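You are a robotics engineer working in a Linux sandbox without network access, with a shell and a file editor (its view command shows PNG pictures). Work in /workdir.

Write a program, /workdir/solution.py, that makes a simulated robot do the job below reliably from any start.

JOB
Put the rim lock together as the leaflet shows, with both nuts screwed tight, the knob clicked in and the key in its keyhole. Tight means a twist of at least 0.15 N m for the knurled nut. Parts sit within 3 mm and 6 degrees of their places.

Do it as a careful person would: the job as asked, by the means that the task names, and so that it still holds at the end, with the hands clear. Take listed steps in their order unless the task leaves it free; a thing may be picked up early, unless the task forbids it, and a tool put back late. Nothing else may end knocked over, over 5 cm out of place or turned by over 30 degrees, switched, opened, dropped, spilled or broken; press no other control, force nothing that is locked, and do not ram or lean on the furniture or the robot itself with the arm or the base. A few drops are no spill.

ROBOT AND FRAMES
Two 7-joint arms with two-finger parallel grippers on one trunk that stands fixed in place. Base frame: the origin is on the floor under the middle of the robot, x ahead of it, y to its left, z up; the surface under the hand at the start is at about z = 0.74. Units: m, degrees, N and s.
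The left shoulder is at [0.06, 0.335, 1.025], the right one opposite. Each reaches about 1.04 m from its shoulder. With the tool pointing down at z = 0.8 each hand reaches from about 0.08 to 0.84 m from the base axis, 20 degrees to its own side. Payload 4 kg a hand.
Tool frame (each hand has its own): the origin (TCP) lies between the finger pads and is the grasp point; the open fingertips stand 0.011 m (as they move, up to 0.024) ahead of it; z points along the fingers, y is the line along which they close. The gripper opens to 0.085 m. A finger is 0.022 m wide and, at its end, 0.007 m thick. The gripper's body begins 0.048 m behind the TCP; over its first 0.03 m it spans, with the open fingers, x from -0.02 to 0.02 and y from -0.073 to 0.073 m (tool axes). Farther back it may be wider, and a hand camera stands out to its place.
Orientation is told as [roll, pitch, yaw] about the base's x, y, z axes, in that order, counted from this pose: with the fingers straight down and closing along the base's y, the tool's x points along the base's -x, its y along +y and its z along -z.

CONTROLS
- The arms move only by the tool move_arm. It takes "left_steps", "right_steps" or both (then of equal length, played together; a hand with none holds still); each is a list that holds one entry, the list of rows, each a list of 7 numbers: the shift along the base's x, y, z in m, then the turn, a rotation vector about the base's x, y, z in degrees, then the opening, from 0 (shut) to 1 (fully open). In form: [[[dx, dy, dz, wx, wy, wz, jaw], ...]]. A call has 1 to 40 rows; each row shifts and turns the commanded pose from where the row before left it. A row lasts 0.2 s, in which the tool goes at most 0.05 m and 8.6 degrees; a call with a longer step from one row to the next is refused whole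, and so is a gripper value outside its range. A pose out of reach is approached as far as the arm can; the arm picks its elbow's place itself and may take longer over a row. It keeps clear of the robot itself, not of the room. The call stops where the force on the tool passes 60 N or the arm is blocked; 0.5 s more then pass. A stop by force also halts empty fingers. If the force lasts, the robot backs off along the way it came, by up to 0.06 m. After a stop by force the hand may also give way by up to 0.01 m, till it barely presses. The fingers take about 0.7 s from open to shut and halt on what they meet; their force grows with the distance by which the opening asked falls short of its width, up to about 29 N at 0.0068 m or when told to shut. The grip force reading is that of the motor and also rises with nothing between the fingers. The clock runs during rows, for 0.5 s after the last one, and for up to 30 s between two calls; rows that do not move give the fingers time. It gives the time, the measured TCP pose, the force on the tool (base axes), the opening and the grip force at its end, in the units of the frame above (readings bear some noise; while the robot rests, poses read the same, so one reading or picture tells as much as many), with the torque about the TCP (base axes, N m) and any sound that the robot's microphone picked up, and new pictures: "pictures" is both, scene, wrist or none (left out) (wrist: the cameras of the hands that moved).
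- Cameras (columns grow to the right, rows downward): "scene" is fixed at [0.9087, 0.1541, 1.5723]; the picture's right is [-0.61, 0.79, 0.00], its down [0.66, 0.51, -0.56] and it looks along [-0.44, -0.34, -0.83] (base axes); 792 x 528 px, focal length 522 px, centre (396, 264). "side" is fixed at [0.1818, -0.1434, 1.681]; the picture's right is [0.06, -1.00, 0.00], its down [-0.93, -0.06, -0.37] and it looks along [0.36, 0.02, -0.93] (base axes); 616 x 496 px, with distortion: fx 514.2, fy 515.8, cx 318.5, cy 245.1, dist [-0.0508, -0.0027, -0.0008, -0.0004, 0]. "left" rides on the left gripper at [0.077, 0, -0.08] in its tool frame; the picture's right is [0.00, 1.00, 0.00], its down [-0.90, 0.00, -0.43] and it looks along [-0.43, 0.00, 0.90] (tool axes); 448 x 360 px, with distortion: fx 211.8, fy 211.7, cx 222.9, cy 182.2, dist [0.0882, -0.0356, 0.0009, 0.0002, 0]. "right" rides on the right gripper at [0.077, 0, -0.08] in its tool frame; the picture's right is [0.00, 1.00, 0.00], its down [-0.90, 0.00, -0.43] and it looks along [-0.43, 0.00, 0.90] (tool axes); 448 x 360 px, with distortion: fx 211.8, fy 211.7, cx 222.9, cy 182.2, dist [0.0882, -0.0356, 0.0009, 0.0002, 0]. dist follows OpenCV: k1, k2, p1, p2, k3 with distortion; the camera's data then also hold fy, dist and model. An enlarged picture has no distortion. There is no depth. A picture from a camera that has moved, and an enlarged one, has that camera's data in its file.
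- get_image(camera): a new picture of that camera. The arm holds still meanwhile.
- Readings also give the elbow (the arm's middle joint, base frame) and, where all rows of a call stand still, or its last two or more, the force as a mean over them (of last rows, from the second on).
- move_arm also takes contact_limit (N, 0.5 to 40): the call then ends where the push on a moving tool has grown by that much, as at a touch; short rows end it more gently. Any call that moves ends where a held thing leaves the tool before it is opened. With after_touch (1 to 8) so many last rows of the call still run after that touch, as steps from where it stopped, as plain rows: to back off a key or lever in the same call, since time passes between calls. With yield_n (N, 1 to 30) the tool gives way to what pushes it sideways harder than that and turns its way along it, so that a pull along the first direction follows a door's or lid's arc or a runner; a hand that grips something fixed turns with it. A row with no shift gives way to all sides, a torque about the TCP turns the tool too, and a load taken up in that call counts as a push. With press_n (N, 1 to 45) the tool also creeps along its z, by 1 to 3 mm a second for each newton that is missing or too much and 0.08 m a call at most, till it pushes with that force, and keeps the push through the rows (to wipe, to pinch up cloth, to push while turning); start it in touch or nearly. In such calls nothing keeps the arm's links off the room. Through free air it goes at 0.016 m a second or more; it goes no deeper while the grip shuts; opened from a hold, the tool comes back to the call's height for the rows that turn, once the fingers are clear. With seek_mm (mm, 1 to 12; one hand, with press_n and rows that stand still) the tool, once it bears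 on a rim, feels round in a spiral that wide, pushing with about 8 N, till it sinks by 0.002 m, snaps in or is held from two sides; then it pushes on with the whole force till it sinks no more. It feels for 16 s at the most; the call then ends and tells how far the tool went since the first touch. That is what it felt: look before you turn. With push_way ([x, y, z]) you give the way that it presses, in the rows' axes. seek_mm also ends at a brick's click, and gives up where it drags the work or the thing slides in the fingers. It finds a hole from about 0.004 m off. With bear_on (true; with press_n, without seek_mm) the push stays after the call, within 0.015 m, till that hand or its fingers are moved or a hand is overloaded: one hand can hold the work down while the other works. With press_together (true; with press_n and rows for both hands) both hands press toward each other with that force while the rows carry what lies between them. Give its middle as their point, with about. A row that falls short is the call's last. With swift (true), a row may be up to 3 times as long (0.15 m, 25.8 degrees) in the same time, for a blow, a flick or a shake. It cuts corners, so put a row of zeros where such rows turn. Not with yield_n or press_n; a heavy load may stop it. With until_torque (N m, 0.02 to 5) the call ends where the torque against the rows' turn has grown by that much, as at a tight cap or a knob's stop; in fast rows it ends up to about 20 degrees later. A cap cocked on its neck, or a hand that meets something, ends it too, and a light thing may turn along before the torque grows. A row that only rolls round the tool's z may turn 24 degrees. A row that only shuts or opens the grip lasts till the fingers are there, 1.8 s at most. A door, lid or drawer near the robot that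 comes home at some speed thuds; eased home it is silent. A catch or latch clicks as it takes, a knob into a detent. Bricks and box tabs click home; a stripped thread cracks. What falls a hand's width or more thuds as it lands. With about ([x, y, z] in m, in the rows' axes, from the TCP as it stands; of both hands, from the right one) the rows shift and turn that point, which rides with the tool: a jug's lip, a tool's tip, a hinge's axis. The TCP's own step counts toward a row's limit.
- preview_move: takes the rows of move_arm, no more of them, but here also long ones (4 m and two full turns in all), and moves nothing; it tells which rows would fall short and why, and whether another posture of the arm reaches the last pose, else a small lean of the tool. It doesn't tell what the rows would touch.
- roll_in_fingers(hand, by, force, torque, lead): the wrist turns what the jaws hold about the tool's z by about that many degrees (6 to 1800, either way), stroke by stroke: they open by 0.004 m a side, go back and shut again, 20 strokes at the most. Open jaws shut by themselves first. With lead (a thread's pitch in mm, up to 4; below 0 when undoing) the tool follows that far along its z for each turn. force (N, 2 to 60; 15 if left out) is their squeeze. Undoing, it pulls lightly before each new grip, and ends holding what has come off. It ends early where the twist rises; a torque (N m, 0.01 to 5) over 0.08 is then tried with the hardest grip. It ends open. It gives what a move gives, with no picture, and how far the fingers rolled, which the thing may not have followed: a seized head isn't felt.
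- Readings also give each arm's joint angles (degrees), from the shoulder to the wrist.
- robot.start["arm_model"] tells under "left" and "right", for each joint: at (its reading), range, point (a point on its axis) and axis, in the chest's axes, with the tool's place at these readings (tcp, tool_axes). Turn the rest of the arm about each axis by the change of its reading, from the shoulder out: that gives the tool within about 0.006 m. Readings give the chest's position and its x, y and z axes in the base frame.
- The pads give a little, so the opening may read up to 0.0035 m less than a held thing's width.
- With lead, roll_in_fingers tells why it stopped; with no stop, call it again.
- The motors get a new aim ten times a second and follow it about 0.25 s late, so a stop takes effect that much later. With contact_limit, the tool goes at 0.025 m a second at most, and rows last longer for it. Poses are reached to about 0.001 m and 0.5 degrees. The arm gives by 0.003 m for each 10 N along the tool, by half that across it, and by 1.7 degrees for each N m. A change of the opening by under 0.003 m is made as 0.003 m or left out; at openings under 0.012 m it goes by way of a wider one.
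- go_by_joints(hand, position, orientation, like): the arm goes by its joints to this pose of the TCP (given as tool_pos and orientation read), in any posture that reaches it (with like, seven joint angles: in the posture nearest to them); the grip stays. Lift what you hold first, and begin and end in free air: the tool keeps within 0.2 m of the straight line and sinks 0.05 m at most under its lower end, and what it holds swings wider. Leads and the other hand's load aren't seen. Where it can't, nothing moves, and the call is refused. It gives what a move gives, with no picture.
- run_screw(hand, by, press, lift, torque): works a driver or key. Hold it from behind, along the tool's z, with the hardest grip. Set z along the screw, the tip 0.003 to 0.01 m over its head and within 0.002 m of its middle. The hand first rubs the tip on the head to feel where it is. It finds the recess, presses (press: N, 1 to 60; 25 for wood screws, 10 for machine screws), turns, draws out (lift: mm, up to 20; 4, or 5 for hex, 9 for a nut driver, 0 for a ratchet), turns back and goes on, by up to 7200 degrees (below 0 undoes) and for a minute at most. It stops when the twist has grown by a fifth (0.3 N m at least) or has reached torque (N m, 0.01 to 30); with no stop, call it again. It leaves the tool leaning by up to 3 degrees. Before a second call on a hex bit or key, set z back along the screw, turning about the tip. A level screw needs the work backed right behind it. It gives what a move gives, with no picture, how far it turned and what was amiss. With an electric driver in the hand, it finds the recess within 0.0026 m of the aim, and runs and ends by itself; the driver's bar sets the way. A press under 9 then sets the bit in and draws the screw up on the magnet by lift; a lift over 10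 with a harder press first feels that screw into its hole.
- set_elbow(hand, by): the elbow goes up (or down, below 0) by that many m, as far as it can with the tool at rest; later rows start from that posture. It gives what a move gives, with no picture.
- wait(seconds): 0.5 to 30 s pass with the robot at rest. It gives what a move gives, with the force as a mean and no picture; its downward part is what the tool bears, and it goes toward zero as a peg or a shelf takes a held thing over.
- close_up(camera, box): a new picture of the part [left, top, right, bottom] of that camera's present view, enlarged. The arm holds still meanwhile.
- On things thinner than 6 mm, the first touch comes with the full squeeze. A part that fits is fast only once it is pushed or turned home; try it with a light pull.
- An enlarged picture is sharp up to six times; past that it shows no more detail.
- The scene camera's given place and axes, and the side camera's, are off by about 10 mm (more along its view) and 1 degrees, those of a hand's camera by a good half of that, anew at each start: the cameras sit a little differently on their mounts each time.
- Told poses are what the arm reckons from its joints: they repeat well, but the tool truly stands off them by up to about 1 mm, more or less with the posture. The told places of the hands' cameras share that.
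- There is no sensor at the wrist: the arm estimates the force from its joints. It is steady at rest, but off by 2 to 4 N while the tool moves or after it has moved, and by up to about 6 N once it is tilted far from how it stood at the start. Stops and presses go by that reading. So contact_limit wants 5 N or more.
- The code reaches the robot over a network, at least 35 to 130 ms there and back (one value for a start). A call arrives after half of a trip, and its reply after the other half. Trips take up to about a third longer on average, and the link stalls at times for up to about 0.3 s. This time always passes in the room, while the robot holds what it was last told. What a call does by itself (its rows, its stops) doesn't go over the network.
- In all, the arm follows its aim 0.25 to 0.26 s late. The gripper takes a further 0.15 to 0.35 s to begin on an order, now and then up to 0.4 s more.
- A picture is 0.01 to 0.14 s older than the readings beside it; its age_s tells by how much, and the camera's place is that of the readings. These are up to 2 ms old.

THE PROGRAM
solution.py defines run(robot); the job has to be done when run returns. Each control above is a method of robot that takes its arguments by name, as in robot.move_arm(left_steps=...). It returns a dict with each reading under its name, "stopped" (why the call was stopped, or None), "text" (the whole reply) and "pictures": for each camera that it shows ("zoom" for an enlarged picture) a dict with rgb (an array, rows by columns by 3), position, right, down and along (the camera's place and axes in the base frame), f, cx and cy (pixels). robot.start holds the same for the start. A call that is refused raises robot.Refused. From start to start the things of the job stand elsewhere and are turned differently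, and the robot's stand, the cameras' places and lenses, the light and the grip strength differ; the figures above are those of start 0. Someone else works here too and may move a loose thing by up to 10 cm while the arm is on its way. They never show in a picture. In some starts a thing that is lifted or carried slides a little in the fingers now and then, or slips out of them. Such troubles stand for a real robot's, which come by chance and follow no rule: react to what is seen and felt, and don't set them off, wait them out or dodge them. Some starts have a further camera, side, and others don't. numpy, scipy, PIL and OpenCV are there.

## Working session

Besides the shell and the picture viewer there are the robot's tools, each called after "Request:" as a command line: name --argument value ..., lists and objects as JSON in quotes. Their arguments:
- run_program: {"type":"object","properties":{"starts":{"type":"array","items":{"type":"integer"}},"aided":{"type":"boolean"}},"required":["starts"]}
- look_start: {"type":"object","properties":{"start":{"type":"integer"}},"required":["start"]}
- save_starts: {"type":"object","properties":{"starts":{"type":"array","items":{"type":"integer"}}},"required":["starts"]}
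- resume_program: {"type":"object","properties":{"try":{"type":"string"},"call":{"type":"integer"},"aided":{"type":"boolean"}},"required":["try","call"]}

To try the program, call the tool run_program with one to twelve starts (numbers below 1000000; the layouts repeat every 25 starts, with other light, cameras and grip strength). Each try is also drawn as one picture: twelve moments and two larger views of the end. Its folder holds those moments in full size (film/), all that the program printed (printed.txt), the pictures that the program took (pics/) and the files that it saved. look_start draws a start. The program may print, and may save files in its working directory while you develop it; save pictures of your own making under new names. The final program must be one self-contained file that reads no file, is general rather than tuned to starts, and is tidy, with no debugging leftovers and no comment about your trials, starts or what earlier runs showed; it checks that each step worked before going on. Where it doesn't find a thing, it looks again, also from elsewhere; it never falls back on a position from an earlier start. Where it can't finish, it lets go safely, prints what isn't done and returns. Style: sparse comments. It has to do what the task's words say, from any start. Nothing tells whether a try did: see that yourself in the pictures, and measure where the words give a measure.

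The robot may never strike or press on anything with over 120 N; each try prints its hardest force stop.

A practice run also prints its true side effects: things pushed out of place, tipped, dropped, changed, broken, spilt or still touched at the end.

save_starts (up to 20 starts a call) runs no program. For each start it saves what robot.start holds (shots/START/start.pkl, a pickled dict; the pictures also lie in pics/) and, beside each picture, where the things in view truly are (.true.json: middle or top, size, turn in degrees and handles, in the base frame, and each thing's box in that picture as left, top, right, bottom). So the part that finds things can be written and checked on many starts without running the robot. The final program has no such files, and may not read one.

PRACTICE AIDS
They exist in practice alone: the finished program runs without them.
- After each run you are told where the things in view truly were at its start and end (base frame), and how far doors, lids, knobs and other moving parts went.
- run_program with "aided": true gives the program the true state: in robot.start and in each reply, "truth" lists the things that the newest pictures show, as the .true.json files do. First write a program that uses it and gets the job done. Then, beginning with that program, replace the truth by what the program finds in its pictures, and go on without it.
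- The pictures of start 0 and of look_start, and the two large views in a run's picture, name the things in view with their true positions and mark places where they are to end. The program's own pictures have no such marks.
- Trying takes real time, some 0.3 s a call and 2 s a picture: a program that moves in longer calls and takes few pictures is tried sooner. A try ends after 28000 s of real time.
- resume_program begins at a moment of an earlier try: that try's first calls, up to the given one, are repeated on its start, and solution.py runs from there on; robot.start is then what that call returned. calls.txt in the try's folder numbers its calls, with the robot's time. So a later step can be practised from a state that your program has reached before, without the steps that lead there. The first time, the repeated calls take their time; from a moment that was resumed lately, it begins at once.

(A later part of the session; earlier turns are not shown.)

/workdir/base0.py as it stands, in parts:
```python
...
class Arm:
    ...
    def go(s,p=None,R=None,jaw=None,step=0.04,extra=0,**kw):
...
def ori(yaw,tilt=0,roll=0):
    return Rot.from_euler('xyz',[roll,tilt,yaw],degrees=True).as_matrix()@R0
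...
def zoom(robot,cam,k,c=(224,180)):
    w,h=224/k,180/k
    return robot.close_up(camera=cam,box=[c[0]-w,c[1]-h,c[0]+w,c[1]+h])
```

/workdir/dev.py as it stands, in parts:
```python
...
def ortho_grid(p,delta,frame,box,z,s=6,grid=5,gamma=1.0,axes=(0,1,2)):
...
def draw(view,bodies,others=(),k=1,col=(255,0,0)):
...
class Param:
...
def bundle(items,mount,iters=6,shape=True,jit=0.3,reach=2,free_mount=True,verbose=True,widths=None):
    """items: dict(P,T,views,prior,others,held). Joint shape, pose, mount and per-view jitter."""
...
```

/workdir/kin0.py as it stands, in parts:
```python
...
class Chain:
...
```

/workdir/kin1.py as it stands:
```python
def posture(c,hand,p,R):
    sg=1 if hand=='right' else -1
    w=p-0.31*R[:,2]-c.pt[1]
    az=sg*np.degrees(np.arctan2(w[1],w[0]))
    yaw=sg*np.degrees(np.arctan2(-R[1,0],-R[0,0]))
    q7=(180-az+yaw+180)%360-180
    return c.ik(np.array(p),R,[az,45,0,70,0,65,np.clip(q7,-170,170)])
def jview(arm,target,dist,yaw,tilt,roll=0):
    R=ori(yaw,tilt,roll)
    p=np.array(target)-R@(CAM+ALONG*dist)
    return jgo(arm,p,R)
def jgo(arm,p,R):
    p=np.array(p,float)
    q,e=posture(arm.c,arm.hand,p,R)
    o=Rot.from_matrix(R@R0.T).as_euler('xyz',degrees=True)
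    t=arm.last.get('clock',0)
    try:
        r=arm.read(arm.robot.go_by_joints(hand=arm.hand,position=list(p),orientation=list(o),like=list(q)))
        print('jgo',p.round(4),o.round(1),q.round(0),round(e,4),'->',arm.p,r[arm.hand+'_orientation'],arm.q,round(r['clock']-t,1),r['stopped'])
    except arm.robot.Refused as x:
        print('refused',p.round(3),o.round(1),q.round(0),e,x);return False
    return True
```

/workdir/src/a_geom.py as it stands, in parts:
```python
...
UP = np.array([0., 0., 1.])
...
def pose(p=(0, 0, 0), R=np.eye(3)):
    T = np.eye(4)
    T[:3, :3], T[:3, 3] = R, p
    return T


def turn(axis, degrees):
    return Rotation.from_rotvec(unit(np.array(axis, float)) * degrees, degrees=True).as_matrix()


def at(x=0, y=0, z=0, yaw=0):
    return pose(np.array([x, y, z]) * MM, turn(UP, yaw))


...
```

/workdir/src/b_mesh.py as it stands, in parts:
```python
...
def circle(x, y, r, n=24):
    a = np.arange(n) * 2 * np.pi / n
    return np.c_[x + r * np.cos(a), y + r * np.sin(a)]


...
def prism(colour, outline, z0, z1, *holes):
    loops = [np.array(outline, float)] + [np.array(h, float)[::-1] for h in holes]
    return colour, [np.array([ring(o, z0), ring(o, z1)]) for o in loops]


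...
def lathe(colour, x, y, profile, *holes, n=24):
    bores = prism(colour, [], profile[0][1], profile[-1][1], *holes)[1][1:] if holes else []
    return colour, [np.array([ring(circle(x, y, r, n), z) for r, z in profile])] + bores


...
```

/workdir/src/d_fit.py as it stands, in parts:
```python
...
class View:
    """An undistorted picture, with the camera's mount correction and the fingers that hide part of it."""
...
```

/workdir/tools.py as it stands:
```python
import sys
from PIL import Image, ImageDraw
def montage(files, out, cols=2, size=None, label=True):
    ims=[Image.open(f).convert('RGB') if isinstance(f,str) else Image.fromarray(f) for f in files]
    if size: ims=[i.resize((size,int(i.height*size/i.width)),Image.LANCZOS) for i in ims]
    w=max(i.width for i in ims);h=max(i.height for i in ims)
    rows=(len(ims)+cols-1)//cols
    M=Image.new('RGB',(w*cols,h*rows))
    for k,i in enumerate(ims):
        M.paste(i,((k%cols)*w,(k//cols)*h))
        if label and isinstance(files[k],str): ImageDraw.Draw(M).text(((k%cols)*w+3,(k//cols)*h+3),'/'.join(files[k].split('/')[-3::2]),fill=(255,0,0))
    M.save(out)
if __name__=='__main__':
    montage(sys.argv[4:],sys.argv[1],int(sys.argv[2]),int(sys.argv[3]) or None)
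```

View /workdir/tmp/m.png

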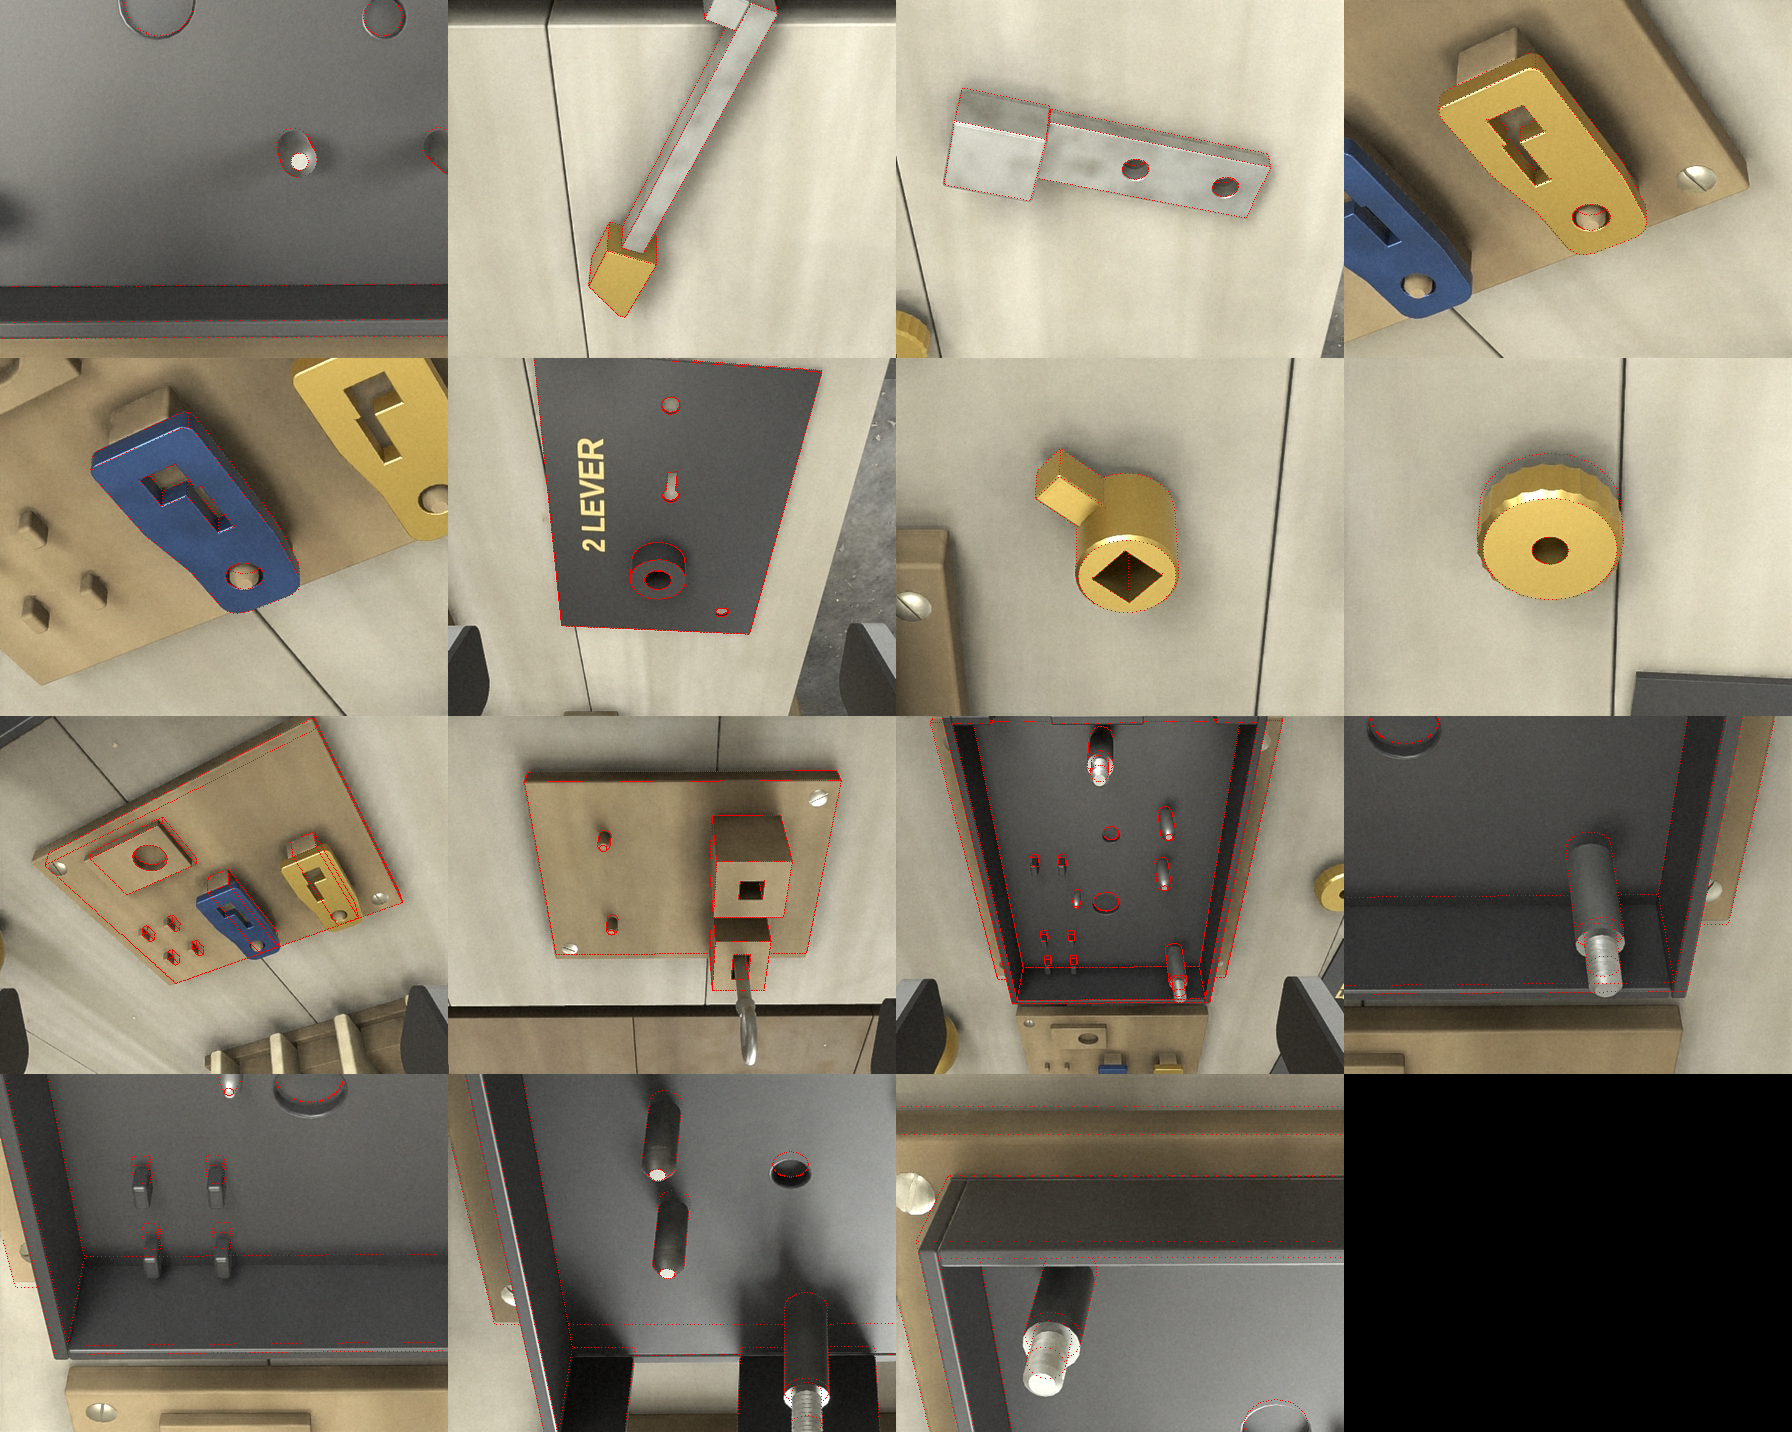

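```bash
cd /workdir; cat > tmp/t2.py <<'EOF'
from dev import *
items,mount=pickle.load(open('data/items.pkl','rb'))
D=pickle.load(open('data/d005.pkl','rb'))
I={i['name']:i for i in items}
I['case']['P']=Param('''a,b,f,t,w=~75,~52,~14.5,~36,~3;k=~12
S=[box(WOOD,~-81,~63,-64+~0,64+~0,0,k),box(DARK,-a,a,-b,b,k,f,circle(~-24,~2,~6.2),circle(~16,~-1,~3.5)),
prism(DARK,[[a,b],[-a,b],[-a,-b],[a,-b],[a,~-36],[a-w,~-36],[a-w,w-b],[w-a,w-b],[w-a,b-w],[a-w,b-w],[a-w,~37],[a,~37]],f,t),box(DARK,a-w,a,~-12,~17.5,f,t)]
r1,r2,z1,z2,z3,r3=~4.5,~3,~36,~45,~46,~2.3
S+=[lathe(STEEL,x,y,[(r1,f),(r1,z1),(r2,z1+.01),(r2,z2),(r3,z3)]) for x,y in ((~-58,~-34),(~58,~2))]
p1,p2,h1,h2=~3,~1.4,~29,~32
S+=[lathe(DARK,x,y,[(p1,f),(p1,h1),(p2,h2)]) for x,y in ((~0,~-24),(~26,~-24))]
q=~2;S+=[lathe(DARK,~-17.9,~15.5,[(q,f),(q,~22),(~0.8,~24)])]
l,g,h=~2.7,~1.5,~20
S+=[box(DARK,x-l,x+l,y-g,y+g,f,h) for x in(~-65.5,~-46) for y in (~34,~20)]
x=~2.3;h=~20;S+=[box(DARK,x-l,x+l,y-g,y+g,f,h) for y in (~33.2,~20.8)]''')
I['case']['T']=at(607.1,-140.6,740,-89.8)
I['nut']['P']=Param('''r=~12.4
S=[lathe(BRASS,0,0,[(r,~4),(r,~11.3),(~11.4,~12.8)],circle(0,0,~3.1))]''')
I['lboard']['P']=Param('''k=~8
S=[box(WOOD,-49-~0,49+~0,-61-~0,61+~0,0,k),box(WOOD,~19,~42.5,~4,~38,k,~12,circle(~31,~16,~6.5))]
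a,b,w,h=~-36,~8,~6,~17
S+=[box(WOOD,a,b,y-w,y+w,k,h) for y in (~0,~-38)]
S+=[box(WOOD,x-3,x+3,y-1.3,y+1.3,k,14) for x in(~-27,~-7) for y in (~46.5,~33)]''')
I['lboard']['T']=at(607,35.5,740,-89.8)
for it in items:
    it['tot']=np.zeros(6);it['P'].x0=it['P'].x.copy()
    for v in it['views']:v.jit=np.zeros(3)
mount=bundle([I[n] for n in('case','nut','lboard','cover','kboard','dead')],mount,iters=8,jit=0.2)
pickle.dump((items,mount),open('data/items2.pkl','wb'));np.save('data/mount0.npy',mount)
V=[View(d[1],mount) for d in D if d[0]=='knob']
K=pose([0.745,0.007,0.755],turn(UP,-20)@turn([0,1,0],-72))
ims=[ortho_grid(D[i][1],mount,K,(-40,40,-26,26),0,s=8,grid=2.5 and 5,axes=(2,1,0)) for i in(45,47)]
ims+=[ortho_grid(D[i][1],mount,at(717,-184,745,94),(-20,20,-8,8),0,s=16,grid=2) for i in(5,6)]
ims+=[draw(I['case']['views'][j],[(I['case']['m'],I['case']['T'])]) for j in (10,13,15,17)]
montage(ims,'tmp/m.png',3)
EOF
./py tmp/t2.py | grep -v "^[a-z].*=.*S=" | awk '/^# (cover|kboard|dead)/{p=0;print;next} /^#|^mount/{p=1} p'
cat base0.py kin0.py kin1.py | sed "s/        print('jgo'.*/        pass/" > solution.py; cat >> solution.py <<'EOF'
def run(robot):
    L=Arm(robot,'left');A=Arm(robot,'right')
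    for a in (L,A):a.c=Chain(robot.start,a.hand)
    jgo(L,[0.25,0.6,1.08],ori(-90))
    jgo(A,A.p,ori(-90))
    D=[];S=robot.start['pictures']['scene']
    def snap(name,pt,size):
        v=np.array(pt)-S['position'];z=v@S['along'];u=S['cx']+S['f']*(v@S['right'])/z;w=S['cy']+S['f']*(v@S['down'])/z
        h=max(44,S['f']*size/z)
        r=robot.close_up(camera='scene',box=[u-1.5*h,w-h,u+1.5*h,w+h])
        D.append((name,r['pictures']['zoom'],A.p.copy(),A.R.copy(),A.w))
    def own(name,k=3,c=(224,240)):
        D.append((name,zoom(robot,'right',k,c)['pictures']['zoom'],A.p.copy(),A.R.copy(),A.w))
    P=S['position']+0.6*S['along']
    Rs=np.array([S['along'],np.cross(S['down'],S['along']),S['down']]).T
    Rs=Rot.from_matrix(Rs).as_matrix()
    def show(name,jaws=(None,),off=0.01):
        for a in (180,90):
            jgo(A,P,Rs@Rot.from_euler('z',a,degrees=True).as_matrix())
            for j in jaws:
                if j is not None:A.go(jaw=j,extra=5);print(j,A.w,A.last['right_grip_force'])
                snap(name,A.p+off*A.R[:,2],0.05)
                if a==180:own('own'+name,*((2,(224,260)) if j is not None else ()))
            if name=='grip':snap('hand',A.p-0.08*A.R[:,2],0.14)
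    show('grip',(1,0.75,0.5,0.3,0.15,0),-0.01)
    for name,p,yaw,jaw in [('follower',[0.5082,-0.2124,0.7745],-131-90,0.45),('nut',[0.4926,-0.1217,0.7675],180,0.55),('spring',[0.717,-0.184,0.7655],-86,0.35),('key',[0.633,-0.334,0.822],-90,0.3)]:
        p=np.array(p)
        jgo(A,p+[0,0,0.1],ori(yaw));A.go(jaw=jaw,extra=3);A.go(p+[0,0,0.01]);A.go(p,extra=1);own('pre'+name)
        A.go(jaw=0,extra=5);print(name,A.w,A.last['right_grip_force'],A.f,A.p);own('at'+name)
        A.go(p+[0,0,0.15]);show(name,off=0.03)
        jgo(A,p+[0,0,0.1],ori(yaw));A.go(p+[0,0,0.01]);A.go(p+[0,0,0.001],extra=1);A.go(jaw=jaw,extra=4);A.go(p+[0,0,0.15])
    pickle.dump(D,open('data.pkl','wb'))
EOF
```

```text
mount [ 1.248  2.559 -3.571  0.08   0.378  0.154] jit [0.124 0.099 0.078]
# case score 0.74 [ 607.075 -140.684  740.035] yaw -89.75 lean 0.11 weak [ 7 44 45]
a,b,f,t,w=~75.0,~51.7,~14.3,~36.0,~2.8;k=~11.2
S=[box(WOOD,~-81.8,~64.9,-64+~-1.6,64+~1.6,0,k),box(DARK,-a,a,-b,b,k,f,circle(~-23.9,~2.1,~6.8),circle(~16.3,~-0.8,~3.8)),
prism(DARK,[[a,b],[-a,b],[-a,-b],[a,-b],[a,~-35.9],[a-w,~-35.6],[a-w,w-b],[w-a,w-b],[w-a,b-w],[a-w,b-w],[a-w,~36.6],[a,~37.0]],f,t),box(DARK,a-w,a,~-12.2,~17.4,f,t)]
r1,r2,z1,z2,z3,r3=~4.5,~3.0,~35.8,~45.2,~46.3,~2.0
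S+=[lathe(STEEL,x,y,[(r1,f),(r1,z1),(r2,z1+.01),(r2,z2),(r3,z3)]) for x,y in ((~-58.1,~-33.9),(~58.2,~2.2))]
p1,p2,h1,h2=~3.0,~1.4,~28.6,~30.7
S+=[lathe(DARK,x,y,[(p1,f),(p1,h1),(p2,h2)]) for x,y in ((~0.1,~-23.9),(~26.1,~-23.9))]
q=~2.0;S+=[lathe(DARK,~-17.8,~15.6,[(q,f),(q,~21.2),(~0.1,~23.5)])]
l,g,h=~2.7,~1.4,~20.4
S+=[box(DARK,x-l,x+l,y-g,y+g,f,h) for x in(~-66.0,~-45.9) for y in (~34.2,~20.1)]
x=~2.2;h=~21.5;S+=[box(DARK,x-l,x+l,y-g,y+g,f,h) for y in (~33.3,~21.1)]
# nut score 0.88 [ 492.577 -121.669  740.145] yaw 0.07 lean 0.09 weak []
r=~12.7
S=[lathe(BRASS,0,0,[(r,~5.0),(r,~10.5),(~11.6,~12.9)],circle(0,0,~3.1))]
# lboard score 0.70 [607.46   35.111 739.938] yaw -89.77 lean 0.08 weak [ 1  2  3  4  5  6  7  8 10 11 13 14 16 17 18 19 20 21 22]
k=~7.4
S=[box(WOOD,-49-~-0.1,49+~1.7,-61-~1.3,61+~0.5,0,k),box(WOOD,~19.1,~42.8,~4.0,~39.5,k,~11.4,circle(~30.9,~15.8,~6.7))]
a,b,w,h=~-37.0,~7.4,~5.8,~16.8
S+=[box(WOOD,a,b,y-w,y+w,k,h) for y in (~-0.2,~-38.4)]
S+=[box(WOOD,x-3,x+3,y-1.3,y+1.3,k,14) for x in(~-27.2,~-7.3) for y in (~46.8,~32.9)]
# cover score 0.83 [429.203   0.724 739.867] yaw -94.07 lean 0.14 weak [11 12]
# kboard score 0.67 [ 607.27  -305.932  740.079] yaw -89.73 lean 0.11 weak [ 1  2  3  4  5  6  7  8 10 11 12 13 14 15 16 17 19 20 21 22 23 24 25 26]
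# dead score 0.74 [ 388.322 -184.926  739.17 ] yaw -14.58 lean 0.08 weak []
```

View /workdir/tmp/m.png

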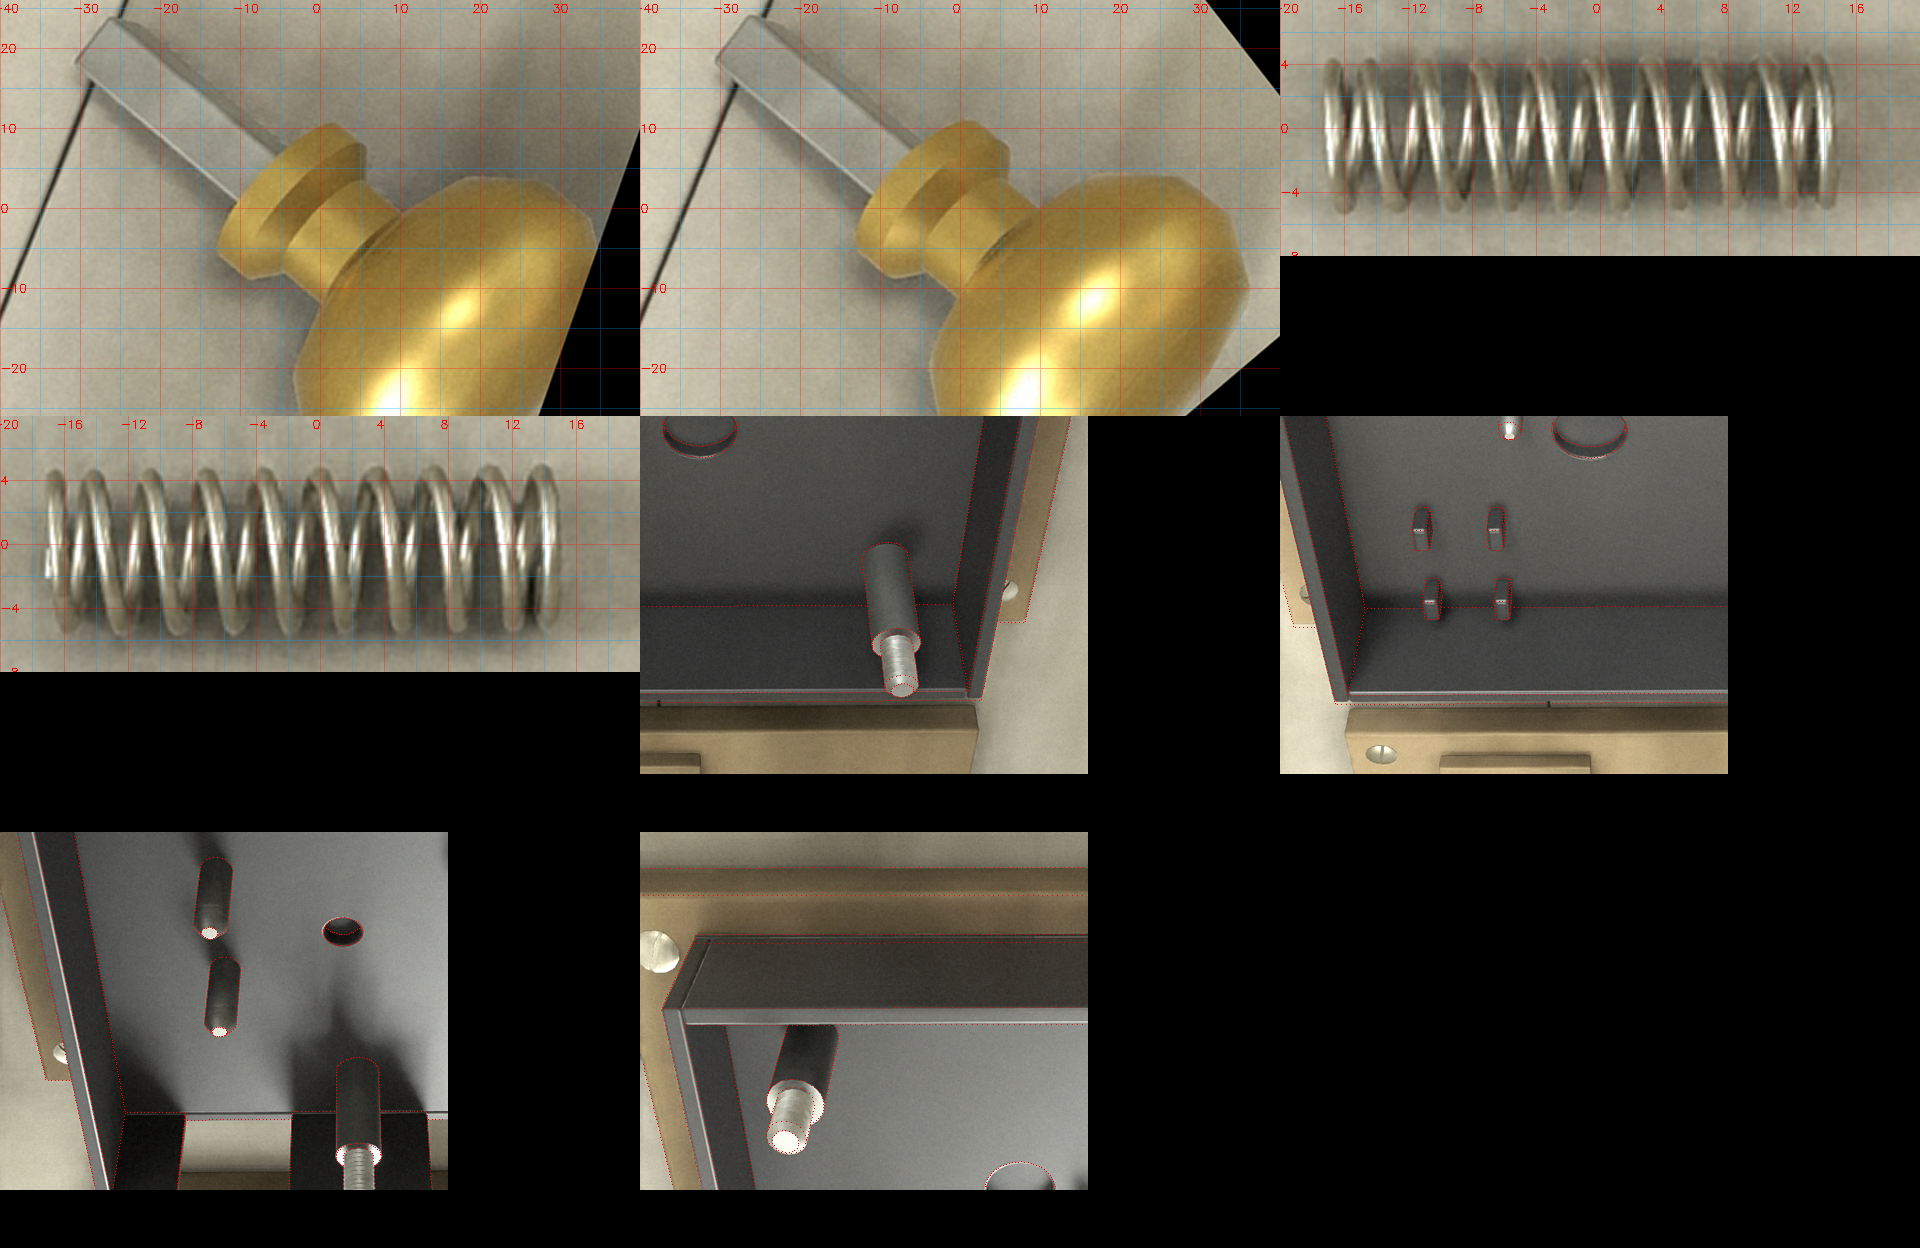

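Request:
run_program --starts '[0]'

```text
start 0: the program ran to its end; ended at 196 s after 108 calls; force stops 0; side effects: none; picture: runs/006_start0/film.png
truly, at the start (base frame, m): latch bolt middle [0.448, -0.353, 0.747], turned 67.0 degrees; latch spring middle [0.717, -0.184, 0.745], turned 94.0 degrees; follower middle [0.512, -0.215, 0.75], turned -131.0 degrees; dead bolt middle [0.42, -0.192, 0.747], turned -15.0 degrees; brass lever middle [0.569, 0.051, 0.759], turned -90.0 degrees; blued lever middle [0.607, 0.051, 0.759], turned -90.0 degrees; lock cover middle [0.429, 0.002, 0.747], turned -94.0 degrees; door key middle [0.633, -0.333, 0.784], turned -90.0 degrees; knurled nut middle [0.492, -0.121, 0.746], turned -84.0 degrees; knurled nut middle [0.731, -0.323, 0.746], turned 116.0 degrees; door knob middle [0.745, 0.007, 0.755], turned -20.0 degrees; door board middle [0.562, 0.22, 0.781], turned -90.0 degrees; door board middle [0.602, 0.22, 0.781], turned -90.0 degrees; oak peg middle [0.47, 0.183, 0.767], turned -90.0 degrees; oak peg middle [0.47, 0.221, 0.767], turned -90.0 degrees; door board middle [0.642, 0.22, 0.781], turned -90.0 degrees
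truly, at the end (base frame, m): latch bolt middle [0.448, -0.353, 0.747], turned 67.0 degrees; latch spring middle [0.711, -0.185, 0.745], turned 94.0 degrees; follower middle [0.511, -0.215, 0.75], turned -131.0 degrees; dead bolt middle [0.42, -0.192, 0.747], turned -15.0 degrees; brass lever middle [0.569, 0.051, 0.759], turned -90.0 degrees; blued lever middle [0.607, 0.051, 0.759], turned -90.0 degrees; lock cover middle [0.429, 0.002, 0.747], turned -94.0 degrees; door key middle [0.632, -0.334, 0.784], turned -90.0 degrees; knurled nut middle [0.508, -0.075, 0.746], turned -82.0 degrees; knurled nut middle [0.731, -0.323, 0.746], turned 116.0 degrees; door knob middle [0.745, 0.007, 0.755], turned -20.0 degrees; lock leaflet middle [0.911, -0.152, 0.873], turned -94.0 degrees; door stile middle [0.427, 0.54, 0.76], turned -90.0 degrees; door stile middle [0.487, 0.54, 0.76], turned -90.0 degrees
1 0.0853 0.1
0.75 0.0645 0.1
0.5 0.0424 0.2
0.3 0.0252 0.0
0.15 0.0132 0.0
0 0.0 22.2
1 0.0853 0.0
0.75 0.0645 0.0
0.5 0.0424 0.2
0.3 0.0252 0.1
0.15 0.0124 0.0
0 0.0 21.8
follower 0.0172 28.3 [1.4 0.2 1.3] [ 0.5081 -0.2126  0.7751]
nut 0.0248 29.0 [1.2 0.1 2.3] [ 0.4917 -0.1215  0.7677]
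spring 0.0101 29.1 [0.4 0.7 1.9] [ 0.717  -0.184   0.7658]
key 0.0044 25.8 [ 1.9 -0.9  0.9] [ 0.6325 -0.3339  0.8224]
```

```bash
cd /workdir; cp runs/006_start0/data.pkl data/d006.pkl; cat > tmp/t.py <<'EOF'
from dev import *
D=pickle.load(open('data/d006.pkl','rb'))
print([(i,d[0]) for i,d in enumerate(D)])
def side(d,box,s,grid=5):
    T=pose(d[2],d[3]);v=T[:3,:3].T@d[1]['along']
    ax=(1,2,0) if abs(v[0])>0.7 else (0,2,1)
    return ortho_grid(d[1],np.eye(4),T,box,0,s=s,grid=grid,axes=ax,gamma=0.6)
G=[d for d in D if d[0]=='grip']
montage([side(G[i],(-80,80,-70,40),4) for i in(0,2,3,5,6)]+[side(d,(-160,160,-190,30),2,10) for d in D if d[0]=='hand'],'tmp/m.png',3)
montage([side(d,(-35,35,-10,90),6) for n in('follower','nut','key') for d in D if d[0]==n],'tmp/m2.png',3)
montage([d[1]['rgb'] for d in D if d[0][:2] in('ow','pr','at')],'tmp/m3.png',6,330)
EOF
./py tmp/t.py
```

```text
[(0, 'grip'), (1, 'owngrip'), (2, 'grip'), (3, 'owngrip'), (4, 'grip'), (5, 'owngrip'), (6, 'grip'), (7, 'owngrip'), (8, 'grip'), (9, 'owngrip'), (10, 'grip'), (11, 'owngrip'), (12, 'hand'), (13, 'grip'), (14, 'grip'), (15, 'grip'), (16, 'grip'), (17, 'grip'), (18, 'grip'), (19, 'hand'), (20, 'prefollower'), (21, 'atfollower'), (22, 'follower'), (23, 'ownfollower'), (24, 'follower'), (25, 'prenut'), (26, 'atnut'), (27, 'nut'), (28, 'ownnut'), (29, 'nut'), (30, 'prespring'), (31, 'atspring'), (32, 'spring'), (33, 'ownspring'), (34, 'spring'), (35, 'prekey'), (36, 'atkey'), (37, 'key'), (38, 'ownkey'), (39, 'key')]
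```

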